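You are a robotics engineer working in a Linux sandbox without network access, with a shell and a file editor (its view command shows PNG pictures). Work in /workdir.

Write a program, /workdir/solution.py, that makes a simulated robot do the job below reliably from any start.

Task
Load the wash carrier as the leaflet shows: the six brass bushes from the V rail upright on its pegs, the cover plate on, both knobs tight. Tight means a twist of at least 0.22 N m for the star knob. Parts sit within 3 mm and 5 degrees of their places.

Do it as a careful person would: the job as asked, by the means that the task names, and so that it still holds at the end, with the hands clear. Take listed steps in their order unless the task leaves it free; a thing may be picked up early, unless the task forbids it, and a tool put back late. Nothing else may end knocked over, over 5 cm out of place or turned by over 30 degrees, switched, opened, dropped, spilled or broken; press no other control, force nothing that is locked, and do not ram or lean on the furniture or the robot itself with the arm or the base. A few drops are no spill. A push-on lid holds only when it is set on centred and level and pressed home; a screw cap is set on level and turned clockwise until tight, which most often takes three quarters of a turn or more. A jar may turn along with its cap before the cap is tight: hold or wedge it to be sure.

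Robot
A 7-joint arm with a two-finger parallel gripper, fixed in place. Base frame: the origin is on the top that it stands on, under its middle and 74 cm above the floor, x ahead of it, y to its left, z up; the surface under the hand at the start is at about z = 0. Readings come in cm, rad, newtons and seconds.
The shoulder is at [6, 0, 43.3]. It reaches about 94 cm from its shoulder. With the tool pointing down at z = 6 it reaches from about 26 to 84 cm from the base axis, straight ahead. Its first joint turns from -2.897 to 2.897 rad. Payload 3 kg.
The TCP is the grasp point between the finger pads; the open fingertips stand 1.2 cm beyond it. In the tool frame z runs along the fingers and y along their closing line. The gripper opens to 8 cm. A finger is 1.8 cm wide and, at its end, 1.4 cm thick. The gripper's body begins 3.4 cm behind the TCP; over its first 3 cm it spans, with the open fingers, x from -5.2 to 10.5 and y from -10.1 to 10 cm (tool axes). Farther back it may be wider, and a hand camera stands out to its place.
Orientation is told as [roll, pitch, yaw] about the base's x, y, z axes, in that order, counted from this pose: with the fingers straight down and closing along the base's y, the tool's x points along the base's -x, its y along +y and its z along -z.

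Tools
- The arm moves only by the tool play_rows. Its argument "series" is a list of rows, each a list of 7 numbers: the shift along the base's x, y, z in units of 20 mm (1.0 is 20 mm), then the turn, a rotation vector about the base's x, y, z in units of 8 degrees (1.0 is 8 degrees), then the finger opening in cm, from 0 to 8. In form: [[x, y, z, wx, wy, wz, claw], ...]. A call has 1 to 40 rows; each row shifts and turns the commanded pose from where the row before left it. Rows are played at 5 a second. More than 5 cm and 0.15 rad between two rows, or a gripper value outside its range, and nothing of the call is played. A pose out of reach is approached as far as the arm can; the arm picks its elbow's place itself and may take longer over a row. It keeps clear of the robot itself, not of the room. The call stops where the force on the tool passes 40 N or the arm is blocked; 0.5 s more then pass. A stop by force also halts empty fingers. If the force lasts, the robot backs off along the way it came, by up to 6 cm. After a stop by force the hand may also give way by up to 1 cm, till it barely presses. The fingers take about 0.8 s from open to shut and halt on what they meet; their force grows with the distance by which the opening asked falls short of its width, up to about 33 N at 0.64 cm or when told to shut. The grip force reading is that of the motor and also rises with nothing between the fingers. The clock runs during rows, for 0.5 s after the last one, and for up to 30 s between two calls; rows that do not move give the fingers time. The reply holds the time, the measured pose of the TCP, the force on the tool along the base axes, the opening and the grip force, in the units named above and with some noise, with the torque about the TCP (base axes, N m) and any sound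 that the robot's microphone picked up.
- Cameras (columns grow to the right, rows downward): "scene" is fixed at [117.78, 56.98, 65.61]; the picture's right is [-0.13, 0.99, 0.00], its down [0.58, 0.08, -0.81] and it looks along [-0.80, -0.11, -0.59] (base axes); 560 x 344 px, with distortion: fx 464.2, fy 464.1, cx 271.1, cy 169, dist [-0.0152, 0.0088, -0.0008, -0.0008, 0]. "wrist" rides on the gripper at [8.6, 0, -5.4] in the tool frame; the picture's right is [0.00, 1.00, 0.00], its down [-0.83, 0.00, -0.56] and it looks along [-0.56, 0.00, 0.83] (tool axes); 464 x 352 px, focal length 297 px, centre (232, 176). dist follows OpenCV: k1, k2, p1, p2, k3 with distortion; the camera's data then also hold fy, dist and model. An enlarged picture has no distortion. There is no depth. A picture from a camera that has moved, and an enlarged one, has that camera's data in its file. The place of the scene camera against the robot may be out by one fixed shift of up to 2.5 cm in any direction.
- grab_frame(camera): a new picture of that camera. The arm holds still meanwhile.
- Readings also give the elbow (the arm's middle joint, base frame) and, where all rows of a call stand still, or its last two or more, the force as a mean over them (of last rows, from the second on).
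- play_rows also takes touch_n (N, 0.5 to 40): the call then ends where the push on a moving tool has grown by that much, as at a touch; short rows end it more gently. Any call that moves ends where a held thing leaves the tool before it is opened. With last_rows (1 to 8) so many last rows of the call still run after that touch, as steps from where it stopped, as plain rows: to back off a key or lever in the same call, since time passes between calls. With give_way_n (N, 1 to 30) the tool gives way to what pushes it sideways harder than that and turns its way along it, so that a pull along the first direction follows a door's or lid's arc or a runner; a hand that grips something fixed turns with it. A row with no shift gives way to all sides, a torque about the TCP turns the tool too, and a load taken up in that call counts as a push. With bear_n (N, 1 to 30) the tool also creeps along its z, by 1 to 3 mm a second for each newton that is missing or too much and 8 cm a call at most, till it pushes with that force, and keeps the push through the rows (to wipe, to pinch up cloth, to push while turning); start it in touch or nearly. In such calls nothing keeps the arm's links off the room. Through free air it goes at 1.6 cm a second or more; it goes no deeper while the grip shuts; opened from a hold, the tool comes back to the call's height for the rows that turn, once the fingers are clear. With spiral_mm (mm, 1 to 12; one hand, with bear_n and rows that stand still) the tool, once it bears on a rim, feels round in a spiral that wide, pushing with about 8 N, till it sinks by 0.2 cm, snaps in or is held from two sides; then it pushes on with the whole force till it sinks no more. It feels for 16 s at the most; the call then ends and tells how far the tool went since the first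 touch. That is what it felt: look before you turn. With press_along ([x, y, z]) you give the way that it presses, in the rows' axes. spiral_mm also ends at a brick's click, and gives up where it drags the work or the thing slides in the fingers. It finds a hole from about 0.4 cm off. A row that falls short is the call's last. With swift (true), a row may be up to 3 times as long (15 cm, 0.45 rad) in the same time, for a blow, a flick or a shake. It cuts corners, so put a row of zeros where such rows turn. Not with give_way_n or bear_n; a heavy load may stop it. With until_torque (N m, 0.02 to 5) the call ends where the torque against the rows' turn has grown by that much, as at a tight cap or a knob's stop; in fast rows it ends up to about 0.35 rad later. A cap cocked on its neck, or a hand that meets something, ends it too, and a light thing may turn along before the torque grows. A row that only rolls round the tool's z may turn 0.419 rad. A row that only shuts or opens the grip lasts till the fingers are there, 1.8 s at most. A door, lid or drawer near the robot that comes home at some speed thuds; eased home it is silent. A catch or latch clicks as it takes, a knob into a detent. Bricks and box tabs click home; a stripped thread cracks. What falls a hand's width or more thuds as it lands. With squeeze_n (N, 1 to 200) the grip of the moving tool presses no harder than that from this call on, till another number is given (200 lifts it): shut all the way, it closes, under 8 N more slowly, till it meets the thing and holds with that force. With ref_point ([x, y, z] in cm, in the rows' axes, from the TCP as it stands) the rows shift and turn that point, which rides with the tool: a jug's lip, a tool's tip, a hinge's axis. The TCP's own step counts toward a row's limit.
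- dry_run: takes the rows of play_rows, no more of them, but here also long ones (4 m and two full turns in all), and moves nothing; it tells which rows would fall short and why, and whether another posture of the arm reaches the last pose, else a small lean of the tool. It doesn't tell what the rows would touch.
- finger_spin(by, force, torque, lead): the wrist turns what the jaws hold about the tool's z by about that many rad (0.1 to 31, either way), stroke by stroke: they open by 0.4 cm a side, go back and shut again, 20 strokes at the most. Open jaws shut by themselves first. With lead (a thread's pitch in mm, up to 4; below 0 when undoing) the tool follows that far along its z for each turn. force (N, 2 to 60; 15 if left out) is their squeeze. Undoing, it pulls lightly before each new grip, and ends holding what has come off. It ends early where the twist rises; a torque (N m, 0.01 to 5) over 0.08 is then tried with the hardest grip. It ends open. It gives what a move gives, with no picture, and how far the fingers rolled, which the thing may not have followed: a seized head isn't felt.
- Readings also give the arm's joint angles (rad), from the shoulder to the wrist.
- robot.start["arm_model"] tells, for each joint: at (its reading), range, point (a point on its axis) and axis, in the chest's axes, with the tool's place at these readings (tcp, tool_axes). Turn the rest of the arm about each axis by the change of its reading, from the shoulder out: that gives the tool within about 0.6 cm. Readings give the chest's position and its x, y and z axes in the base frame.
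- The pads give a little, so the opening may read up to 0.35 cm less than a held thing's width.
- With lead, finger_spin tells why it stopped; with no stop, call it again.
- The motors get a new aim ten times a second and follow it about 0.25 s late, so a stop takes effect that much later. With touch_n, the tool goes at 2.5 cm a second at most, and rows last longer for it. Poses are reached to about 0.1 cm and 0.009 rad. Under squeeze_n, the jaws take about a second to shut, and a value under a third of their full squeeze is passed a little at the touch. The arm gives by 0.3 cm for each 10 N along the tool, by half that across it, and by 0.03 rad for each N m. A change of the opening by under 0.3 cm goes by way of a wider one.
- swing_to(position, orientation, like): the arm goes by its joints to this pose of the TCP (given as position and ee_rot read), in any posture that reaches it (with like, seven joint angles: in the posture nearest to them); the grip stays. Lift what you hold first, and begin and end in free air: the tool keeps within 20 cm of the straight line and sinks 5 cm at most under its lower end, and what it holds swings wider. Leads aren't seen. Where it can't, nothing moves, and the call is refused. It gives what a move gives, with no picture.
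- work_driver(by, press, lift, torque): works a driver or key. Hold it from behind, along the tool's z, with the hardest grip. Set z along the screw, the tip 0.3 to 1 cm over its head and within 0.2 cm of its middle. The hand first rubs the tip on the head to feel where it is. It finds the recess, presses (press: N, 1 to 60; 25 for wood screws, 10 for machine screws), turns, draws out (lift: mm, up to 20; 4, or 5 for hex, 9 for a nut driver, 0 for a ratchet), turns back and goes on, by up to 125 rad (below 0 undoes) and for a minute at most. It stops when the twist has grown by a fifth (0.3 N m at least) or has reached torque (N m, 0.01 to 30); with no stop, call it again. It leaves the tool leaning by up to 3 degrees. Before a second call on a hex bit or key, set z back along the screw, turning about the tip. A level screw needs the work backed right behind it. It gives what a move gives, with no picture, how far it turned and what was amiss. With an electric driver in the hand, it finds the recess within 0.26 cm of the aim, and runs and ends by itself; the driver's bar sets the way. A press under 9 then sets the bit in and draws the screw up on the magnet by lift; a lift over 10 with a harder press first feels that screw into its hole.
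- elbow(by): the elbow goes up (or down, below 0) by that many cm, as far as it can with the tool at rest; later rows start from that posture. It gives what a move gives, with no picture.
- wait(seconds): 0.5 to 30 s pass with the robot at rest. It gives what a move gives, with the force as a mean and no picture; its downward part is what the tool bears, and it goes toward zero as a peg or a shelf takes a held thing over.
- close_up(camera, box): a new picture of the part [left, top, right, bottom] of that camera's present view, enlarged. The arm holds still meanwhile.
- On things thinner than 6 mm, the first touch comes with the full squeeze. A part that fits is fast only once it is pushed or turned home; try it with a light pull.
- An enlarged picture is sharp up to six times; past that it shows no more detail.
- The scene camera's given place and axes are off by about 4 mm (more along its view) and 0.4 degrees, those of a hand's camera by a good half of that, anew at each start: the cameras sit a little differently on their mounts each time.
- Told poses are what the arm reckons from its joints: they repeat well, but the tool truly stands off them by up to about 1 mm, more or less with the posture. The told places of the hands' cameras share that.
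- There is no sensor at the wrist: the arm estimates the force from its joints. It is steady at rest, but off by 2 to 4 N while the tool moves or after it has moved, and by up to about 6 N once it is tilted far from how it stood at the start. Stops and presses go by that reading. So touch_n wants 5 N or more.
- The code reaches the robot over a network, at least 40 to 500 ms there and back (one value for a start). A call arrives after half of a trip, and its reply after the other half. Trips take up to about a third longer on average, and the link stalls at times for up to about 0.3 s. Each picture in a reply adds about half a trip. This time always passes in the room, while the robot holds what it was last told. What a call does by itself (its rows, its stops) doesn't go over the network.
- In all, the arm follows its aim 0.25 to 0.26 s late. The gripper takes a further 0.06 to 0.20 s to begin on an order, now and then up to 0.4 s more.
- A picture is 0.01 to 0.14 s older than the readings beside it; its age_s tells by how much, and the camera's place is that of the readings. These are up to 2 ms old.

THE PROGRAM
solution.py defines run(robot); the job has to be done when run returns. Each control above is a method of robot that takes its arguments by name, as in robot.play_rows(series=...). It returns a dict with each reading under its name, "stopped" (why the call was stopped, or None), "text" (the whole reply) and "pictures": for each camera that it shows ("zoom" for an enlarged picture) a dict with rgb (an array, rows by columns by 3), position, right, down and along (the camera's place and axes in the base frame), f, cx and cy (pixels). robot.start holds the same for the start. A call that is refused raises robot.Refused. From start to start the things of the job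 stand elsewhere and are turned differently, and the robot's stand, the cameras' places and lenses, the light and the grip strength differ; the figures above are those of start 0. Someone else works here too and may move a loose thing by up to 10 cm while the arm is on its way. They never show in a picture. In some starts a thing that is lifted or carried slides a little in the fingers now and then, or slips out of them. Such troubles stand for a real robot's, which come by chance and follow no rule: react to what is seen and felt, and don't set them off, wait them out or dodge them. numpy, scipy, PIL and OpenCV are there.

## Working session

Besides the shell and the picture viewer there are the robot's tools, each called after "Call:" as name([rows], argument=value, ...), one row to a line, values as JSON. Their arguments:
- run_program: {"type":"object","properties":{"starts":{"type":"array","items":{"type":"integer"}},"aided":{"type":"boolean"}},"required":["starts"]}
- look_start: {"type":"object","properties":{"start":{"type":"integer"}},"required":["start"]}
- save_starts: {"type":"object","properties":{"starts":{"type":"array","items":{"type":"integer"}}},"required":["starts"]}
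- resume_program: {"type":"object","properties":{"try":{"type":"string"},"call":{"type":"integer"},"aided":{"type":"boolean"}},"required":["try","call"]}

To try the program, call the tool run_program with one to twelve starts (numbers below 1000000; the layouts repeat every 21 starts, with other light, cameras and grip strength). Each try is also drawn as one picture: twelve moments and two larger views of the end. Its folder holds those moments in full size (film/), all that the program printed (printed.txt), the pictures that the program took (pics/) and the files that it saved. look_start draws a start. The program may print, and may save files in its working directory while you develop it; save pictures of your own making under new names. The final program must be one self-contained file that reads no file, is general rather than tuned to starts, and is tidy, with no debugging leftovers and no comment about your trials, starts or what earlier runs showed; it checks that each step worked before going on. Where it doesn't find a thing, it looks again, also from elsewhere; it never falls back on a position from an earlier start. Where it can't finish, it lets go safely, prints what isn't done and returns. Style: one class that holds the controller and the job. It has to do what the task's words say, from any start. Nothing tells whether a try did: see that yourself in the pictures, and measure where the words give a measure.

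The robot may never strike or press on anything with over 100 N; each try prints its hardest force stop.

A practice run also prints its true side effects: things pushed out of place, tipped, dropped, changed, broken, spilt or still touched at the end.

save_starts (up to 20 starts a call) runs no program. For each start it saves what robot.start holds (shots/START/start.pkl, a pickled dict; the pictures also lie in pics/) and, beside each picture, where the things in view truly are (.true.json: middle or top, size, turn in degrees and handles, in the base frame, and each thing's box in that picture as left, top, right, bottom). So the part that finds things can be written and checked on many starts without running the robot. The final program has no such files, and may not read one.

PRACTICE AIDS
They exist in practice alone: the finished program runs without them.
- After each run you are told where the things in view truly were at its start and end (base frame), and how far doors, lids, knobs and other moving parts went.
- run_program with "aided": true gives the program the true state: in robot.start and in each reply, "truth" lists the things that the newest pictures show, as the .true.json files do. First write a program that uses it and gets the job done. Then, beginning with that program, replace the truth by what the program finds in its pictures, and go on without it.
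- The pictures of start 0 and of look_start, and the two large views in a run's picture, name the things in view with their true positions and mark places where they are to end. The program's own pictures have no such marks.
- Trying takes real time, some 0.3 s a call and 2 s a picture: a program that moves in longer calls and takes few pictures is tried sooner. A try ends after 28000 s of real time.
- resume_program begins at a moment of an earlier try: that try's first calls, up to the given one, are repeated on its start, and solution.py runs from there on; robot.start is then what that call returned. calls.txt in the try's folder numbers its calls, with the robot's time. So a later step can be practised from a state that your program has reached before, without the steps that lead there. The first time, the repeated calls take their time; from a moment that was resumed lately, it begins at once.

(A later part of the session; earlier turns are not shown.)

```bash
cd /workdir && cat src/00_head.py
```

```text
"""Loads the wash carrier: six bushes upright on its pegs, the cover plate on, both star knobs tight.

Lengths are in cm and angles in rad. A pose is a 4 x 4 matrix in the robot's base frame.
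"""
import functools
import itertools

import cv2
import numpy as np
from scipy import ndimage
from scipy.optimize import least_squares
from scipy.spatial.transform import Rotation

UP = np.array([0.0, 0.0, 1.0])
TOOL_DOWN = np.diag([-1.0, 1.0, -1.0])
DEG = np.pi / 180

BUSH_RADIUS, BUSH_BORE, BUSH_LENGTH, BUSH_PITCH, BUSH_CHAMFER = 2.67, 2.08, 6.7, 7.6, 0.14
RAIL_AXIS_HEIGHT, RAIL_HALF_LENGTH, WALL_DISTANCE = 5.95, 24.2, 42.0
CARRIER_HALF, CARRIER_TOP = (15.5, 8.0), 1.4
PEGS = np.array([[x, y] for y in (4.3, -4.3) for x in (-8.6, 0.0, 8.6)])
PEG_TOP, PEG_RADIUS = 3.6, 2.0
STUDS = np.array([[-13.9, 0.0], [13.9, 0.0]])
STUD_TOP, STUD_RADIUS, THREAD_PITCH_MM = 10.3, 0.4, 1.25
COVER_HALF, COVER_THICKNESS, COVER_HOLE = (15.5, 7.3), 0.5, 1.45
COVER_SEAT = CARRIER_TOP + BUSH_LENGTH
HANDLE_HALF, HANDLE_MIDDLE, HANDLE_TOP = (4.8, 0.8), 3.7, 4.4
KNOB_RADIUS, KNOB_HOLE, KNOB_HEIGHT, KNOB_PROFILE = 1.9, 0.41, 2.2, (1.9, 1.68, 1.42, 1.68)
LEAFLET_HALF_WIDTH, LEAFLET_LENGTH, LEAFLET_LEAN = 21.0, 30.6, 30 * DEG

MAT_COLOUR = np.array([83.0, 110.0, 92.0], np.float32)
CELL = 0.5
CHART = np.stack(np.meshgrid(np.arange(-50, 125, CELL), np.arange(-115, 115, CELL), 0.0, indexing='ij'), -1)[:, :, 0]


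def turn(axis, angle):
    """The rotation matrix for an angle about an axis."""
    return Rotation.from_rotvec(unit(axis) * angle).as_matrix()


def unit(vector):
    vector = np.asarray(vector, float)
    return vector / np.linalg.norm(vector, axis=-1, keepdims=True)


def pose(position=(0, 0, 0), rotation=np.eye(3)):
    result = np.eye(4)
    result[:3, :3], result[:3, 3] = rotation, position
    return result


def flat(x, y, yaw, z=0.0):
    """The pose of something that stands level."""
    return pose((x, y, z), turn(UP, yaw))


def tool_pose(position, heading, lean=0.0, roll=0.0):
    """A tool pose: fingers leaning toward `heading`, the camera behind them, rolled about that direction."""
    return pose(position, turn(UP, heading) @ turn((1, 0, 0), roll) @ turn((0, 1, 0), -lean) @ TOOL_DOWN)


def level(frame, z=0.0):
    """The level pose at a frame's place and heading."""
    return flat(*frame[:2, 3], yaw_of(frame), z)


def lying(x, y, yaw, z):
    """The pose of a bush whose axis, its z, lies level along a heading."""
    return flat(x, y, yaw, z) @ pose(rotation=np.array([[0.0, 0, 1], [1, 0, 0], [0, 1, 0]]))


def shifted(frame, by):
    return pose(frame[:3, 3] + by, frame[:3, :3])


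def place(frame, points):
    """Points given in a frame, in the axes that the frame is given in."""
    return np.asarray(points, float) @ frame[:3, :3].T + frame[:3, 3]


def inverse(frame):
    return pose(-frame[:3, :3].T @ frame[:3, 3], frame[:3, :3].T)


def yaw_of(frame):
    return np.arctan2(frame[1, 0], frame[0, 0])


def wrap(angle, period=2 * np.pi):
    return (angle + period / 2) % period - period / 2


def tilt_of(frame):
    return np.arccos(np.clip(frame[2, 2], -1, 1))


def between(start, end, share):
    """The pose at a share of the straight way between two poses."""
    way = Rotation.from_matrix(end[:3, :3] @ start[:3, :3].T).as_rotvec()
    return pose(start[:3, 3] + share * (end[:3, 3] - start[:3, 3]),
                Rotation.from_rotvec(way * share).as_matrix() @ start[:3, :3])


def apart(start, end):
    """The distance and the angle between two poses."""
    return (np.linalg.norm(end[:3, 3] - start[:3, 3]),
            Rotation.from_matrix(end[:3, :3] @ start[:3, :3].T).magnitude())


def shell(low, high, step=0.7):
    """Points on the surface of a box."""
    axes = [np.linspace(a, b, max(2, int(np.ceil((b - a) / step)) + 1)) for a, b in zip(low, high)]
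    grid = np.stack(np.meshgrid(*axes, indexing='ij'), -1).reshape(-1, 3)
    return grid[(np.isclose(grid, low) | np.isclose(grid, high)).any(1)]


def ring(radius, z=0.0, count=24, centre=(0, 0)):
    angles = np.arange(count) * 2 * np.pi / count
    return np.c_[centre[0] + radius * np.cos(angles), centre[1] + radius * np.sin(angles), np.full(count, z)]


def block(frame, low, high):
    """A box as a solid: its pose, its half sizes and the radius that rounds its outline."""
    low, high = np.array(low, float), np.array(high, float)
    return frame @ pose((low + high) / 2), (high - low) / 2, 0.0


def post(frame, centre, radius, bottom, top):
    """A cylinder along a frame's z as a solid."""
    return frame @ pose((*centre, (bottom + top) / 2)), np.array([0, 0, (top - bottom) / 2]), radius


def corners_of(solid):
    """Points whose convex hull holds a solid."""
    frame, half, radius = solid
    return place(frame, (shell(-half, half, 999)[:, None] + ring(radius * 1.08, 0, 8)).reshape(-1, 3))


def distance_to(solids, points):
    """The distance of each point from the nearest solid; below zero inside one."""
    nearest = np.full(points.shape[:-1], 99.0, np.float32)
    points = points.astype(np.float32)
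    for frame, half, radius in solids:
        frame = frame.astype(np.float32)
        beyond = np.abs((points - frame[:3, 3]) @ frame[:3, :3]) - half.astype(np.float32)
        x, y, z = beyond[..., 0], beyond[..., 1], beyond[..., 2]
        side = np.hypot(np.maximum(x, 0), np.maximum(y, 0)) + np.minimum(np.maximum(x, y), 0) - np.float32(radius)
        nearest = np.minimum(nearest, np.hypot(np.maximum(side, 0), np.maximum(z, 0))
                             + np.minimum(np.maximum(side, z), 0))
    return nearest


def circle_edge(radius, z, centre=(0, 0), count=32, hole=False):
    """Edge points round a circle; each row holds a point, the edge's direction and the way out of the material."""
    outward = ring(1.0, 0.0, count)
    return np.c_[ring(radius, z, count, centre), np.cross(UP, outward), -outward if hole else outward]


def polygon_edge(corners, z, step, trim):
    """Edge points along a polygon whose corners run anticlockwise."""
    corners = np.c_[corners, np.full(len(corners), z)]
    rows = []
    for a, b in zip(corners, np.roll(corners, -1, 0)):
        along = unit(b - a)
        points = np.linspace(a + trim * along, b - trim * along, max(2, int(np.linalg.norm(b - a) / step)))
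        rows.append(np.c_[points, np.tile(np.r_[along, np.cross(along, UP)], (len(points), 1))])
    return np.vstack(rows)


def rectangle(half):
    return np.array([[-1, -1], [1, -1], [1, 1], [-1, 1]]) * half


def nudge(values):
    """The small motion for a shift and a rotation vector."""
    return pose(values[:3], Rotation.from_rotvec(values[3:6]).as_matrix())




def spread(frame, *steps):
    """Poses about a frame: all combinations of the shifts along and the turns about its axes."""
    steps = steps + ((0.0,),) * (6 - len(steps))
    values = np.stack(np.meshgrid(*steps, indexing='ij'), -1).reshape(-1, 6)
    motions = np.tile(np.eye(4), (len(values), 1, 1))
    motions[:, :3, :3], motions[:, :3, 3] = Rotation.from_rotvec(values[:, 3:]).as_matrix(), values[:, :3]
    return frame @ motions


def span(reach, step):
    """Evenly spaced values from -reach to reach."""
    return np.linspace(-reach, reach, 2 * int(round(reach / step)) + 1)


def ramp(values, low, high):
    return np.clip((values - low) / (high - low), 0, 1)


def whiteness(rgb):
    return np.minimum(rgb[..., 0], rgb[..., 2])


def blueness(rgb):
    return rgb[..., 2] - rgb[..., 0]


def goldness(rgb):
    return 1.5 * rgb[..., 0] - rgb[..., 2]


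def darkness(rgb):
    return -3 * rgb[..., 1]


def greenness(rgb):
    return (rgb[..., 1] - (rgb[..., 0] + rgb[..., 2]) / 2) / (rgb[..., 1] + 10)


def colour_classes(rgb):
    """For each kind of surface, how much each pixel looks like it, from 0 to 1."""
    rgb = cv2.GaussianBlur(rgb, (0, 0), 0.8)
    red, green, blue = np.moveaxis(rgb, 2, 0)
    tint, greenish = (red - blue) / (np.maximum(red, blue) + 10), ramp(greenness(rgb), 0.07, 0.13)
    neutral = ramp(np.abs(tint), 0.24, 0.16)
    return {'mat': greenish * ramp(np.abs(tint + 0.09), 0.25, 0.17) * ramp(green, 45, 65),
            'white': (1 - greenish) * neutral * ramp(whiteness(rgb), 105, 130),
            'dark': (1 - greenish) * neutral * ramp(green, 135, 115),
            'blue': ramp(-tint, 0.28, 0.4) * ramp(blue, 60, 90),
            'brass': ramp(tint, 0.06, 0.16) * ramp(red, 85, 115) * ramp(red - green, -25, -10)}
```

```bash
cd /workdir && cat src/10_arm.py
```

```text
class CarrierLoader:
    """The controller and the job."""

    def __init__(self, robot):
        self.robot = robot
        self.load_arm_model(robot.start)
        self.note(robot.start)
        self.opening = 8.0
        self.holding, self.held, self.load = None, None, np.zeros((0, 3))
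        self.gain, self.mount, self.calibrated = np.ones(3, np.float32), np.eye(4), False
        self.view = self.as_view(robot.start['pictures']['wrist'])
        self.camera_on_tool = inverse(self.tool) @ self.view['told']
        self.rail = self.carrier = self.cover = self.leaflet = None
        self.bushes, self.knobs, self.clutter, self.false_knobs = [], [], None, []
        self.mat, self.good_places = np.zeros(CHART.shape[:2], bool), []
        self.filled, self.cover_on, self.knobs_on, self.tight = [], False, [], []

    # ------------------------------------------------------------------ the arm's model

    def load_arm_model(self, start):
        model = start['arm_model']
        chest = pose(start['chest position'], np.array(start['chest axes']).T)
        self.model_angles = np.array(model['at'])
        self.low, self.high = np.array(model['range']).T
        self.joint_points = place(chest, model['point'])
        self.joint_axes = unit(np.array(model['axis']) @ chest[:3, :3].T)
        self.model_tool = chest @ pose(model['tcp'], Rotation.from_matrix(np.array(model['tool_axes']).T).as_matrix())
        self.shoulder = self.joint_points[0]
        camera = pose((9.4, 0, -6.8), turn((0, 1, 0), -34 * DEG))
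        self.hand_body = np.vstack([
            shell((-1.9, -10.1, -5.0), (1.9, 10.1, -3.4)), shell((-2.8, -10.2, -11.5), (2.8, 10.2, -6.5), 1.5),
            shell((-5.3, -2.2, -8.3), (-2.9, 2.2, -4.4)), place(camera, shell((-1.3,) * 3, (1.3,) * 3)),
            np.linspace((3, 0, -9), (8, 0, -7), 6), shell((-4.3, -9.3, -15.5), (4.3, 0, -11.5), 2.0),
            ring(4.6, -11.4, 16)])

    def chain(self, postures):
        """For each posture: the tool's pose, a point on each joint's axis, and the axes."""
        count = len(postures)
        rotation, offset = np.tile(np.eye(3), (count, 1, 1)), np.zeros((count, 3))
        points, axes = np.empty((count, 7, 3)), np.empty((count, 7, 3))
        for joint, (point, axis) in enumerate(zip(self.joint_points, self.joint_axes)):
            points[:, joint], axes[:, joint] = rotation @ point + offset, rotation @ axis
            angle = (postures[:, joint] - self.model_angles[joint])[:, None, None]
            cross = np.cross(np.eye(3), axis)
            rotation = rotation @ (np.eye(3) + np.sin(angle) * cross + (1 - np.cos(angle)) * (cross @ cross))
            offset = points[:, joint] - rotation @ point
        moved = np.tile(np.eye(4), (count, 1, 1))
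        moved[:, :3, :3], moved[:, :3, 3] = rotation, offset
        return moved @ self.model_tool, points, axes

    def solve(self, targets, seeds, rounds=40, relax=True):
        """Postures for the target poses, each found from its seed, and which of them get there."""
        postures = np.array(seeds, float)
        middle, half = (self.high + self.low) / 2, (self.high - self.low) / 2
        for step in range(rounds + 1):
            tools, points, axes = self.chain(postures)
            error = np.c_[(targets[:, :3, 3] - tools[:, :3, 3]) / 30,
                          Rotation.from_matrix(targets[:, :3, :3] @ tools[:, :3, :3].transpose(0, 2, 1)).as_rotvec()]
            if step == rounds:
                return postures, np.abs(error).max(1) < 1e-3
            rates = np.concatenate([np.cross(axes, tools[:, None, :3, 3] - points) / 30, axes], 2)
            spread = rates @ np.linalg.inv(rates.transpose(0, 2, 1) @ rates + 2e-3 * np.eye(6))
            change = (spread @ error[..., None])[..., 0]
            if relax and step < rounds - 8:
                wish = -np.sign(postures - middle) * np.maximum(np.abs(postures - middle) - (half - 0.45), 0)
                wish[:, 2] -= 0.15 * postures[:, 2]
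                change += wish - (spread @ (rates.transpose(0, 2, 1) @ wish[..., None]))[..., 0]
            change *= np.minimum(1, 0.4 / (np.abs(change).max(1, keepdims=True) + 1e-9))
            postures = np.clip(postures + change, self.low + 0.03, self.high - 0.03)

    def seeds(self, target):
        """Some postures from which to look for a way to reach a pose."""
        offset = target[:3, 3] - self.shoulder
        bearing = np.arctan2(offset[1], offset[0])
        twist = wrap(bearing - np.arctan2(-target[0, 1], target[1, 1]) + 0.8) - 0.8
        reach = np.clip((np.hypot(*offset[:2]) - 30) / 50, 0, 1)
        plain = np.array([bearing, 0.2 + reach, 0, 2.6 - 1.6 * reach, 0, 0.6, twist])
        found = [self.joints, plain]
        for side in (-1, 1):
            for roll in (1.3, 2.4):
                seed = plain + side * np.array([-0.3, 0, 0.3, 0, roll, 0, 0])
                seed[6] = wrap(twist - side * roll + 0.8) - 0.8
                found.append(seed)
        return np.clip(found, self.low + 0.2, self.high - 0.2)

    # ------------------------------------------------------------------ clearances

    def solids(self, without=()):
        """All that the hand has to keep clear of, but for the things named.

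        The 'bush' and the 'knob' are those that are next in turn: the first of their lists.
        """
        base = pose()
        found = []
        if 'stand' not in without:
            found += [block(base, (-22, -13.5, 7), (15, 23.5, 10)), post(base, (0, 0), 11.5, 0, 7),
                      post(base, self.shoulder[:2], 8.0, 10, 50), post(base, (-18, 16), 5, 10, 110),
                      block(base, (-10, -10, 10), (8, 10, 20))]
        if 'table' not in without:
            found.append(block(base, (-200, -200, -50), (200, 200, 0)))
            if self.rail is not None:
                found.append(block(self.rail, (-200, WALL_DISTANCE, 0), (200, 200, 200)))
        if 'clutter' not in without:
            found += self.clutter or []
        if self.rail is not None and 'rail' not in without:
            found += [block(self.rail, (-RAIL_HALF_LENGTH, -4, 0), (RAIL_HALF_LENGTH, 4, 1.0)),
                      block(self.rail, (-RAIL_HALF_LENGTH, -2.35, 0), (RAIL_HALF_LENGTH, 2.35, 4.2))]
            found += [block(self.rail, (end - 0.3, -2, 0), (end + 0.3, 2, 4.55)) for end in (-23.9, 23.9)]
        if self.leaflet is not None:
            board = self.leaflet @ pose(rotation=turn((1, 0, 0), -LEAFLET_LEAN))
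            found.append(block(board, (-LEAFLET_HALF_WIDTH, 0, 0), (LEAFLET_HALF_WIDTH, 4, LEAFLET_LENGTH)))
            found.append(block(self.leaflet, (-LEAFLET_HALF_WIDTH, 9, 0), (LEAFLET_HALF_WIDTH, 19.5, 15)))
        if self.carrier is not None and 'carrier' not in without:
            found.append(block(self.carrier, (*np.negative(CARRIER_HALF), 0), (*CARRIER_HALF, CARRIER_TOP)))
            if 'pegs' not in without:
                found += [post(self.carrier, peg, PEG_RADIUS, 0, PEG_TOP) for peg in PEGS]
        if self.carrier is not None and 'loaded' not in without:
            found += [post(self.carrier, PEGS[peg], BUSH_RADIUS, CARRIER_TOP, COVER_SEAT) for peg in self.filled]
        if self.carrier is not None and 'studs' not in without:
            found += [post(self.carrier, stud, STUD_RADIUS + 0.2, CARRIER_TOP, STUD_TOP) for stud in STUDS]
            found += [post(self.carrier, STUDS[stud], KNOB_RADIUS, COVER_SEAT, STUD_TOP + 1) for stud in self.knobs_on]
        if self.cover is not None and self.holding != 'cover':
            if 'plate' not in without:
                found.append(block(self.cover, (*np.negative(COVER_HALF), 0), (*COVER_HALF, COVER_THICKNESS)))
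            if 'handle' not in without:
                found.append(block(self.cover, (*np.negative(HANDLE_HALF), 0), (*HANDLE_HALF, HANDLE_TOP)))
        found += [post(bush, (0, 0), BUSH_RADIUS, -BUSH_LENGTH / 2, BUSH_LENGTH / 2)
                  for bush in self.bushes['bush' in without:]]
        found += [post(knob, (0, 0), KNOB_RADIUS, 0, KNOB_HEIGHT) for knob in self.knobs['knob' in without:]]
        return found

    @staticmethod
    def fingers(opening):
        half = opening / 2
        one = np.vstack([shell((-0.95, half, -0.6), (0.95, half + 1.45, 1.2), 0.5),
                         shell((-1.0, half + 0.8, -1.6), (1.0, half + 2.0, -0.6)),
                         shell((-1.05, half + 1.2, -3.4), (1.05, half + 2.6, -1.9))])
        return np.vstack([one, one * (1, -1, 1)])

    def room(self, tools, points, solids):
        """For each tool pose, the least distance between points that ride with the tool and the solids."""
        tools = np.asarray(tools)
        reach = np.linalg.norm(points, axis=1).max() + 4
        near = [solid for solid in solids if distance_to([solid], tools[:, :3, 3]).min() < reach]
        return np.concatenate([
            distance_to(near, points @ part[:, :3, :3].transpose(0, 2, 1) + part[:, None, :3, 3]).min(1)
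            for part in np.array_split(tools, len(tools) // 50 + 1)])

    def arm_room(self, postures, solids):
        """For each posture, the least distance between the arm's links and the solids or the upper arm."""
        tools, points, axes = self.chain(postures)
        elbow, wrist, tcp, along = points[:, 3], points[:, 4], tools[:, :3, 3], tools[:, :3, 2]
        balls = np.stack([elbow, (elbow + wrist) / 2, wrist, wrist + 5 * axes[:, 5], wrist - 5 * axes[:, 5],
                          tcp - 15 * along, tcp - 20 * along, tcp - 25 * along], 1)
        radii = np.array([8, 6.5, 6, 5, 5, 4.6, 4.8, 4.8])
        outer = (distance_to(solids, balls) - radii).min(1)
        upper = self.shoulder + np.linspace(0, 0.7, 5)[:, None, None] * (points[:, 2] - self.shoulder)
        inner = np.linalg.norm(balls[None, :, 2:] - upper[:, :, None], axis=3) - radii[2:] - 6.5
        return np.minimum(outer, inner.min((0, 2)))

    def strain(self, postures):
        """A cost for postures near the joints' ends or full stretch, with the elbow aside or the wrist turned over."""
        margin = np.minimum(postures - self.low, self.high - postures)
        return (12 * (np.maximum(0.35 - margin, 0) ** 2).sum(1) + 0.4 * postures[:, 2] ** 2
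                + 3 * np.maximum(0.9 - postures[:, 3], 0) + 5 * np.maximum(0.25 - postures[:, 5], 0)
                + 1.5 * np.maximum(np.abs(postures[:, 4]) - 1.6, 0))

    # ------------------------------------------------------------------ planning

    def plans(self, options, opening, without=(), load=None, least=0.15, keep=60):
        """The options that the arm can carry out, the best first.

        An option is a dict with its 'cost' and its 'poses': the first is where the arm swings to, the others follow
        in straight lines. Each plan gains 'posture' (at the first pose) and 'room'.
        """
        if not options:
            return []
        solids, all_solids = self.solids(without), self.solids({'bush', 'knob'}.intersection(without))
        ways = np.array([[between(a, b, share) for a, b in zip(option['poses'], option['poses'][1:])
                          for share in (0.0, 0.45, 0.75)] + [option['poses'][-1]] for option in options])
        count, length = ways.shape[:2]
        tips = self.fingers(opening) if load is None else np.vstack([self.fingers(opening), load])
        tip_room = self.room(ways.reshape(-1, 4, 4), tips, solids).reshape(count, length).min(1)
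        body_room = self.room(ways[:, -1], self.hand_body, all_solids)
        good = np.flatnonzero(np.minimum(tip_room, body_room) > least)
        if len(good):
            body_room[good] = self.room(ways[good].reshape(-1, 4, 4), self.hand_body,
                                        all_solids).reshape(-1, length).min(1)
        room = np.minimum(tip_room, body_room)
        costs = (np.array([option['cost'] for option in options]) + 4 * np.maximum(0.8 - tip_room, 0)
                 + 3 * np.maximum(1.2 - body_room, 0))
        order = [index for index in np.argsort(costs) if room[index] > least]
        found = []
        for first in range(0, len(order), keep):
            batch = order[first:first + keep]
            seeds = np.array([self.seeds(ways[index, -1]) for index in batch])
            owner = np.repeat(batch, seeds.shape[1])
            postures, reached = self.solve(ways[owner, -1], seeds.reshape(-1, 7))
            owner, postures = owner[reached], postures[reached]
            strain = np.zeros(len(owner))
            for step in range(length - 1, -1, -1):
                if not len(owner):
                    break
                postures, reached = self.solve(ways[owner, step], postures, 10, relax=False)
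                clear = self.arm_room(postures, all_solids)
                strain = np.maximum(strain, self.strain(postures) + 0.7 * np.maximum(4 - clear, 0))
                reached &= clear > 1.0
                owner, postures, strain = owner[reached], postures[reached], strain[reached]
            total = costs[owner] + strain + 0.25 * np.linalg.norm(postures - self.joints, axis=1)
            for index in set(owner):
                best = np.flatnonzero(owner == index)[total[owner == index].argmin()]
                found.append({**options[index], 'posture': postures[best], 'room': room[index], 'cost': total[best]})
            if found and first + keep < len(order):
                if min(plan['cost'] for plan in found) < costs[order[first + keep]] + 1:
                    break
        return sorted(found, key=lambda plan: plan['cost'])

    def swing_is_clear(self, start, end, solids, points):
        """Whether the arm can go from one posture to another by its joints."""
        postures = np.linspace(start, end, int(np.abs(end - start).max() / 0.06) + 4)
        tools = self.chain(postures)[0]
        ends = tools[[0, -1], :3, 3]
        line = np.linspace(*ends, 30)
        if (np.linalg.norm(tools[:, None, :3, 3] - line, axis=2).min(1).max() > 17
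                or tools[:, 2, 3].min() < ends[:, 2].min() - 4):
            return False
        for room, wanted in ((self.arm_room(postures, solids), 2.0), (self.room(tools, points, solids), 2.5)):
            if room.min() < min(wanted, room[0] - 0.2, room[-1] - 0.2):
                return False
        return True

    def route(self, goal):
        """The postures by way of which the arm gets to a posture, or None."""
        solids = self.solids()
        points = np.vstack([self.hand_body[::3], self.fingers(self.opening)[::3], self.load])
        if self.swing_is_clear(self.joints, goal, solids, points):
            return [goal]
        ends = np.array([self.joints, goal])
        stops = []
        for posture, tool in zip([*ends, ends.mean(0)], self.chain(np.vstack([ends, ends.mean(0)]))[0]):
            outward = unit((tool[:3, 3] - self.shoulder) * (1, 1, 0))
            radius = np.hypot(*(tool[:3, 3] - self.shoulder)[:2])
            for rise in (0, 6, 13, 22):
                target = shifted(tool, UP * rise + outward * np.clip(50 - radius, -rise, rise))
                stop, reached = self.solve(target[None], posture[None], 20, relax=False)
                if reached[0] and self.arm_room(stop, solids)[0] > 2:
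                    stops.append(stop[0])
            bearing = np.arctan2(outward[1], outward[0])
            twist = np.clip(posture[4] + posture[6], self.low[6] + 0.2, self.high[6] - 0.2)
            stops += [np.array([bearing, -0.1, 0, 2.2, *wrist])
                      for wrist in ((0, 1.0, posture[6]), (0, 0.3, twist), posture[4:] * (1, 0.3, 1))]
        nodes = [self.joints, goal, *stops]
        queue, done = [(0.0, [0])], set()
        while queue:
            queue.sort(key=lambda item: item[0] + np.abs(nodes[item[1][-1]] - goal).max())
            cost, way = queue.pop(0)
            last = way[-1]
            if last in done or (len(way) > 1 and not self.swing_is_clear(nodes[way[-2]], nodes[last], solids, points)):
                continue
            if last == 1:
                return [nodes[index] for index in way[1:]]
            done.add(last)
            queue += [(cost + 0.6 + np.abs(nodes[last] - node).max(), way + [index])
                      for index, node in enumerate(nodes) if index not in done]
        return None

    # ------------------------------------------------------------------ moving

    def note(self, reply):
        """Takes over the readings of a reply."""
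        self.reply = reply
        self.tool = pose(reply['position'], Rotation.from_euler('xyz', reply['ee_rot']).as_matrix() @ TOOL_DOWN)
        self.joints = np.array(reply['joint angles'])
        self.gap = reply['finger_gap']
        self.force = np.array(reply['wrist_force'])
        self.stopped = reply['stopped']

    def swing(self, goal):
        """Swings to a posture through free air, by rows where the robot won't swing; tells whether it got there."""
        for stop in self.route(goal) or []:
            way = self.chain(np.linspace(self.joints, stop, int(np.abs(stop - self.joints).max() / 0.4) + 3))[0]
            angles = Rotation.from_matrix(way[-1, :3, :3] @ TOOL_DOWN).as_euler('xyz')
            try:
                self.note(self.robot.swing_to(position=way[-1, :3, 3].tolist(), orientation=angles.tolist(),
                                              like=stop.tolist()))
            except self.robot.Refused:
                if not self.in_reach(way[1:]):
                    return False
                self.move(*way[1:], speed=15.0)
            self.need(not self.stopped, f'a swing was stopped ({self.stopped})')
        distance, angle = apart(self.tool, self.chain(goal[None])[0][0])
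        return distance < 1.0 and angle < 0.05

    def in_reach(self, poses):
        """Whether the robot agrees to go through the poses from where it stands."""
        return 'would fall short' not in self.robot.dry_run(series=self.rows(poses, 25.0, 1.5)[:40])['text']

    def rows(self, poses, speed=10.0, spin=0.55):
        """Rows that lead through poses in straight lines, at a speed in cm/s and a rate of turn in rad/s."""
        rows, last = [], self.tool
        for target in poses:
            distance, angle = apart(last, target)
            count = int(np.ceil(5 * max(distance / speed, angle / spin, 0.01)))
            shift = (target[:3, 3] - last[:3, 3]) / 2
            twist = Rotation.from_matrix(target[:3, :3] @ last[:3, :3].T).as_rotvec() / (8 * DEG)
            shares = np.r_[0.4, np.ones(count - 1), 0.6] if count > 1 else np.ones(1)
            rows += [[*(shift * share).tolist(), *(twist * share).tolist(), self.opening]
                     for share in shares / shares.sum()]
            last = target
        return rows

    def play(self, rows, **options):
        """Plays rows; tells whether all of them ran."""
        for first in range(0, len(rows), 40):
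            self.note(self.robot.play_rows(series=rows[first:first + 40], **options))
            if self.stopped:
                return False
        return True

    def move(self, *poses, speed=10.0, spin=0.55, **options):
        """Moves in straight lines; tells whether the tool got to the last pose."""
        ran = self.play(self.rows(poses, speed, spin), **options)
        distance, angle = apart(self.tool, poses[-1])
        return ran and distance < 0.5 and angle < 0.04

    def grip(self, opening, **options):
        self.opening = float(opening)
        self.play([[0.0] * 6 + [self.opening]], **options)

    def go(self, plans, tries=6):
        """Swings to the first plan's start from which the robot agrees to do the rest; gives that plan or None."""
        for plan in plans[:tries]:
            if self.swing(plan['posture']) and (len(plan['poses']) == 1 or self.in_reach(plan['poses'][1:])):
                return plan
        return None

    @staticmethod
    def need(condition, setback):
        """Ends the present step with a setback unless the condition holds."""
        if not condition:
            raise RuntimeError(setback)
```

```bash
cd /workdir && cat src/20_vision.py
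```

```text
    # ------------------------------------------------------------------ pictures

    def as_view(self, picture):
        axes = Rotation.from_matrix(np.c_[picture['right'], picture['down'], picture['along']]).as_matrix()
        view = {'rgb': picture['rgb'].astype(np.float32) * self.gain, 'told': pose(picture['position'], axes),
                'focal': picture['f'], 'centre': np.array([picture['cx'], picture['cy']]) - 0.5,
                'open': np.ones(picture['rgb'].shape[:2], np.float32)}
        half = self.gap / 2
        parts = [((-1.3, half - 0.2, -0.9), (1.3, half + 1.8, 1.5)), ((-1.4, half + 0.5, -1.6), (1.4, half + 2.3, -0.4)),
                 ((-1.4, half + 0.7, -3.6), (1.4, half + 3.0, -1.6))]
        view['open'] = self.uncovered(view, [block(self.tool @ pose(rotation=turn(UP, side)), *part)
                                             for part in parts for side in (0, np.pi)])
        return view

    def picture(self):
        self.view = self.as_view(self.robot.grab_frame(camera='wrist')['pictures']['wrist'])
        return self.view

    def close_up(self, target, radius):
        """An enlarged picture of what lies within a radius of a point."""
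        plain = {**self.view, 'told': self.tool @ self.camera_on_tool}
        size = np.array(plain['rgb'].shape[1::-1])
        depth = place(inverse(self.eye(plain)), target)[2]
        half = np.clip(plain['focal'] * radius / depth * size / size[1], size / 12, size / 2)
        middle = np.clip(self.project(plain, target), half, size - half)
        box = np.r_[middle - half, middle + half].round().astype(int).tolist()
        return self.as_view(self.robot.close_up(camera='wrist', box=box)['pictures']['zoom'])

    def balance(self, view):
        """Sets the colour gains by the table's green mat, for this picture and those to come."""
        red, green, blue = np.moveaxis(view['rgb'], 2, 0)
        mat = (greenness(view['rgb']) > 0.13) & (green > 1.07 * np.maximum(red, blue)) & (view['open'] > 0)
        if mat.mean() > 0.1:
            mat &= green > 0.85 * np.percentile(green[mat], 70)
            gain = MAT_COLOUR / np.median(view['rgb'][mat], 0)
            view['rgb'], self.gain = view['rgb'] * gain, self.gain * gain
        return view

    def eye(self, view):
        """Where the camera truly was, as far as its mount has been calibrated."""
        return view['told'] @ self.mount

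    def project(self, view, points, eye=None):
        local = place(inverse(self.eye(view) if eye is None else eye), points)
        return local[..., :2] / np.maximum(local[..., 2:], 0.05) * view['focal'] + view['centre']

    @staticmethod
    def sample(image, pixels):
        """An image's values at pixel positions; zero outside it."""
        maps = np.clip(pixels, -9, 9999).reshape(-1, 2).astype(np.float32)
        count = len(maps)
        maps = np.pad(maps, ((0, -count % 512 if count else 512), (0, 0))).reshape(-1, 512, 2)
        values = cv2.remap(image, maps, None, cv2.INTER_LINEAR)
        return values.reshape(-1, *image.shape[2:])[:count].reshape(*pixels.shape[:-1], *image.shape[2:])

    def uncovered(self, view, solids):
        """The mask of the pixels that neither the fingers nor the solids cover."""
        mask = view['open'].copy()
        for solid in solids:
            corners = corners_of(solid)
            ahead = place(inverse(self.eye(view)), corners)[:, 2] > 1.0
            if ahead.sum() > 2:
                outline = cv2.convexHull(np.clip(self.project(view, corners[ahead]), -3e4, 3e4).round().astype(np.int32))
                cv2.fillConvexPoly(mask, outline, 0)
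        return mask

    def in_sight(self, view, points, solids=()):
        """Which points the picture shows, with neither the fingers nor one of the solids in front of them."""
        seen = self.sample(view['open'], self.project(view, points)) > 0.99
        if len(solids) and seen.any():
            way = self.eye(view)[:3, 3] - points[seen]
            steps = np.minimum(np.r_[np.arange(0.7, 12, 0.7), np.arange(12, 40, 2.0)],
                               np.linalg.norm(way, axis=1)[:, None])
            seen[seen] = distance_to(solids, points[seen][:, None] + steps[..., None] * unit(way)[:, None]).min(1) > 0.25
        return seen

    def look_options(self, target, distance, headings, slants, cost):
        """Poses from which the wrist camera sees a point a little above its picture's middle.

        A slant is the angle between the line of sight and the vertical; each heading costs that much more than the
        one before it.
        """
        sight = self.camera_on_tool[:3, :3] @ unit((0, -0.12, 1))
        own_slant = np.arctan2(-sight[0], sight[2])
        options = []
        for order, heading in enumerate(headings):
            for rank, slant in enumerate(slants):
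                rotation = tool_pose((0, 0, 0), heading, slant - own_slant)[:3, :3]
                position = target - rotation @ (sight * distance + self.camera_on_tool[:3, 3])
                options.append({'cost': cost * order + 0.7 * rank, 'poses': [pose(position, rotation)]})
        return options

    def look_from(self, target, distance, headings=None, slants=(0.0, 15 * DEG, 30 * DEG), cost=0.0):
        """Takes the wrist camera to where it sees a point; gives the picture, or None if there is no such place."""
        headings = np.arange(8) * np.pi / 4 if headings is None else headings
        options = self.look_options(np.asarray(target, float), distance, headings, slants, cost)
        return self.picture() if self.go(self.plans(options, self.opening, load=self.load, least=2.0)) else None

    # ------------------------------------------------------------------ matching shapes

    def chart(self, views, height, wanted, unwanted=None, solids=()):
        """A map of the table at a height: 1 for one kind of surface, -1 for another (or any other), else 0."""
        total = weight = 0
        for view in views:
            classes, seen = colour_classes(view['rgb']), self.uncovered(view, solids)
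            against = 1 - classes[wanted] if unwanted is None else classes[unwanted]
            pixels = self.project(view, CHART + UP * height)
            total = total + self.sample((classes[wanted] - against) * seen, pixels)
            weight = weight + self.sample(seen, pixels)
        return total / np.maximum(weight, 1)

    @staticmethod
    def match(chart, half, radius, rim, allowed=True):
        """The pose at which a rounded rectangle stands out best from a rim around it, and how well, up to 1."""
        steps = span(np.ceil(np.hypot(*half) + radius + rim), CELL)
        cells = np.stack(np.meshgrid(steps, steps, 0.0, indexing='ij'), -1)[:, :, 0]
        best = None, -1.0
        for yaw in np.linspace(0, np.pi, int(3 * max(half)) + 1, endpoint=False):
            distance = distance_to([(flat(0, 0, yaw), np.array([*half, 9.0]), radius)], cells)
            inside, outside = distance < 0, (distance > CELL) & (distance < rim)
            scores = cv2.filter2D(chart, -1, (inside / inside.sum() - outside / outside.sum()) / 2) * allowed
            cell = np.unravel_index(scores.argmax(), scores.shape)
            if scores[cell] > best[1]:
                best = flat(*CHART[cell][:2], yaw), scores[cell]
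        return best

    def best_of(self, views, outline, frames, shade, depth, cap=50.0, solids=()):
        """Of several poses, the one with the greatest step in shade across a thing's outline, and that step, up to 1.

        With no shade, any step in colour counts. The step is taken a depth inside and outside the outline.
        """
        total, count = np.zeros(len(frames)), np.zeros(len(frames))
        sought = 0
        for view in views:
            edge = outline(place(inverse(frames[len(frames) // 2]), self.eye(view)[:3, 3]))
            sides = (edge[:, None, :3] + depth * np.array([[-1], [1]]) * edge[:, None, 6:]).reshape(-1, 3)
            pixels = self.project(view, sides @ frames[:, :3, :3].transpose(0, 2, 1) + frames[:, None, :3, 3])
            image = cv2.GaussianBlur(view['rgb'], (0, 0), 1.0)
            values = self.sample(image if shade is None else shade(image), pixels)
            steps = values[:, 0::2] - values[:, 1::2]
            seen = self.sample(self.uncovered(view, solids), pixels) > 0.99
            seen = seen[:, 0::2] & seen[:, 1::2]
            total += (np.clip((np.linalg.norm(steps, axis=2) if shade is None else steps) / cap, -1, 1) * seen).sum(1)
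            count += seen.sum(1)
            sought = max(sought, len(edge))
        scores = total / np.maximum(count, max(0.3 * sought, 0.8 * count.max(), 1))
        return frames[scores.argmax()], scores.max()

    def find_edges(self, view, edge, shade, reach):
        """Looks across an edge, given in the base frame, for where the shade falls most steeply.

        With no shade, any step in colour counts. Gives the pixels, the directions across, and the steps' heights.
        """
        pixels = self.project(view, edge[:, :3])
        along = unit(self.project(view, edge[:, :3] + 0.01 * edge[:, 3:6]) - pixels + 1e-12)
        across = along[:, ::-1] * (1, -1)
        across *= np.where((across * (self.project(view, edge[:, :3] + 0.01 * edge[:, 6:]) - pixels)).sum(1) < 0,
                           -1, 1)[:, None]
        offsets = np.arange(-reach - 2, reach + 2.1, 0.5)
        spots = (pixels[:, None, None] + offsets[None, :, None, None] * across[:, None, None]
                 + np.array([-1.0, 0, 1])[None, None, :, None] * along[:, None, None])
        colours = self.sample(view['rgb'], spots).mean(2)
        if shade is None:
            fall = np.linalg.norm(ndimage.gaussian_filter1d(colours, 1.5, 1, 1), axis=2)
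        else:
            fall = -ndimage.gaussian_filter1d(shade(colours), 1.5, 1, 1)
        rows = np.arange(len(fall))
        peak = (fall * np.exp(-0.35 * (offsets / reach) ** 2))[:, 3:-3].argmax(1) + 3
        for _ in range(2):
            peak = np.clip(peak + np.sign(fall[rows, peak + 1] - fall[rows, peak - 1]).astype(int)
                           * (np.maximum(fall[rows, peak + 1], fall[rows, peak - 1]) > fall[rows, peak]),
                           2, len(offsets) - 3)
        before, top, after = (fall[rows, peak + step] for step in (-1, 0, 1))
        fine = np.clip((after - before) / np.maximum(4 * top - 2 * before - 2 * after, 1e-6), -0.5, 0.5)
        usable = self.sample(view['open'], spots[:, [0, -1], 1]).min(1) > 0.99
        return (pixels + (offsets[peak] + 0.5 * fine)[:, None] * across, across,
                np.where(usable & (top >= np.maximum(before, after)), 6 * top, 0.0))

    def fit(self, views, parts, frame, doubt, reaches, solids=(), mount_doubt=(0,) * 6):
        """Moves a thing's outline onto the edges in the pictures.

        `parts` pairs outlines with the shades that fall across them; an outline gives the edge points, in the thing's
        axes, that a camera at some point sees. `doubt` tells by how much the thing may be off along and about its
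        axes; `reaches` are the search widths in cm, round by round. With a `mount_doubt` the camera's mount is fitted
        too. Gives the pose and the share of the outline that lies on edges.
        """
        doubt = np.r_[doubt, mount_doubt].astype(float)
        free, values = doubt > 0, np.zeros(12)
        share = 0.0
        for reach in reaches:
            found, sought = [], 0
            for view, (outline, shade) in itertools.product(views, parts):
                now, seen = frame @ nudge(values), {**view, 'told': view['told'] @ nudge(values[6:])}
                local = outline(place(inverse(now), self.eye(seen)[:3, 3]))
                local = local[self.in_sight(seen, place(now, local[:, :3]), solids)]
                if len(local) < 3:
                    continue
                edge = np.c_[place(now, local[:, :3]), local[:, 3:6] @ now[:3, :3].T, local[:, 6:] @ now[:3, :3].T]
                scale = view['focal'] / np.median(place(inverse(self.eye(seen)), edge[:, :3])[:, 2])
                pixels, across, height = self.find_edges(seen, edge, shade, max(2.0, round(reach * scale)))
                good = height > 10
                sought += len(local)
                found.append((view, local[good, :3], pixels[good], across[good], max(0.5, 0.025 * scale)))
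            if sum(len(item[1]) for item in found) < 10:
                return frame, 0.0

            def misses(guess):
                values[free] = guess * doubt[free]
                now, mount = frame @ nudge(values), nudge(values[6:]) @ self.mount
                return np.concatenate([
                    ((self.project(view, place(now, points), view['told'] @ mount) - pixels) * across).sum(1) / slack
                    for view, points, pixels, across, slack in found] + [guess])

            result = least_squares(misses, values[free] / doubt[free], loss='cauchy', f_scale=max(1.0, 4 * reach),
                                   max_nfev=12)
            share = (np.abs(misses(result.x)[:-free.sum()]) < 2).sum() / sought
        if share > 0.7:
            self.mount = nudge(values[6:]) @ self.mount
        return frame @ nudge(values), share

    # ------------------------------------------------------------------ outlines, as seen from a point

    @staticmethod
    def turned_away(edge, eye):
        """The part of a top edge below which the wall faces away from the camera."""
        return edge[((eye - edge[:, :3]) * edge[:, 6:]).sum(1) < 0.3]

    def carrier_outline(self, eye):
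        return self.turned_away(polygon_edge(rectangle(CARRIER_HALF), CARRIER_TOP, 0.5, 0.6), eye)

    def cover_outline(self, eye):
        edges = [polygon_edge(rectangle(COVER_HALF), COVER_THICKNESS, 0.5, 0.6)]
        edges += [circle_edge(COVER_HOLE, COVER_THICKNESS, peg, 24, hole=True) for peg in PEGS]
        return self.turned_away(np.vstack(edges), eye)

    @staticmethod
    def leaflet_outline(_eye):
        edge = polygon_edge(rectangle((LEAFLET_HALF_WIDTH, LEAFLET_LENGTH / 2)) + (0, LEAFLET_LENGTH / 2), 0, 1.5, 1)
        return (edge[edge[:, 1] < 20].reshape(-1, 3) @ turn((1, 0, 0), np.pi / 2 - LEAFLET_LEAN).T).reshape(-1, 9)

    @staticmethod
    def rim_outline(eye):
        """The outer and the inner edge of a bush's end face, the one toward its z."""
        edges = []
        for radius, side in ((BUSH_RADIUS, 1), (BUSH_BORE, -1)):
            edge = circle_edge(radius, BUSH_LENGTH / 2 - BUSH_CHAMFER, count=48, hole=side < 0)
            chamfer_hidden = ((eye - edge[:, :3]) * (edge[:, 6:] + UP)).sum(1) < 0
            edge[chamfer_hidden, :3] += BUSH_CHAMFER * (UP - edge[chamfer_hidden, 6:])
            edges.append(edge)
        return np.vstack(edges)

    @staticmethod
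    def bore_outline(eye):
        """The far end of a bush's bore, as far as it shows through the near end."""
        edge = circle_edge(BUSH_BORE, BUSH_CHAMFER - BUSH_LENGTH / 2, count=48)
        way = eye - edge[:, :3]
        at_rim = edge[:, :3] + way * (BUSH_LENGTH - 2 * BUSH_CHAMFER) / way[:, 2:]
        return edge[np.hypot(*at_rim[:, :2].T) < BUSH_BORE - 0.2]

    @staticmethod
    def flank_outline(eye, half_length=BUSH_LENGTH / 2):
        """The silhouette of a bush."""
        bearing = np.arctan2(eye[1], eye[0])
        opening = np.arccos(min(BUSH_RADIUS / np.hypot(*eye[:2]), 1.0))
        edges = []
        for angle in (bearing - opening, bearing + opening):
            outward = np.array([np.cos(angle), np.sin(angle), 0])
            points = outward * BUSH_RADIUS + UP * span(half_length - 0.4, 0.35)[:, None]
            edges.append(np.c_[points, np.tile(np.r_[UP, outward], (len(points), 1))])
        for end in (-1, 1):
            edge = circle_edge(BUSH_RADIUS, end * (half_length - BUSH_CHAMFER), count=36)
            wall_shows = ((eye - edge[:, :3]) * edge[:, 6:]).sum(1) > 0
            face_shows = end * eye[2] > half_length
            if not face_shows:
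                edge[:, 6:] = UP * end
            edges.append(edge[wall_shows != face_shows])
        return np.vstack(edges)

    @staticmethod
    def hole_outline(_eye):
        """The mouth of a knob's hole."""
        return circle_edge(KNOB_HOLE, KNOB_HEIGHT, count=24)

    @staticmethod
    def star_outline(_eye):
        """The edge of a knob's top face; its points lie on its x."""
        corners = ring(1.0, 0.0, 24)[:, :2] * np.tile(KNOB_PROFILE, 6)[:, None]
        return polygon_edge(corners, KNOB_HEIGHT, 9, 0.14)
```

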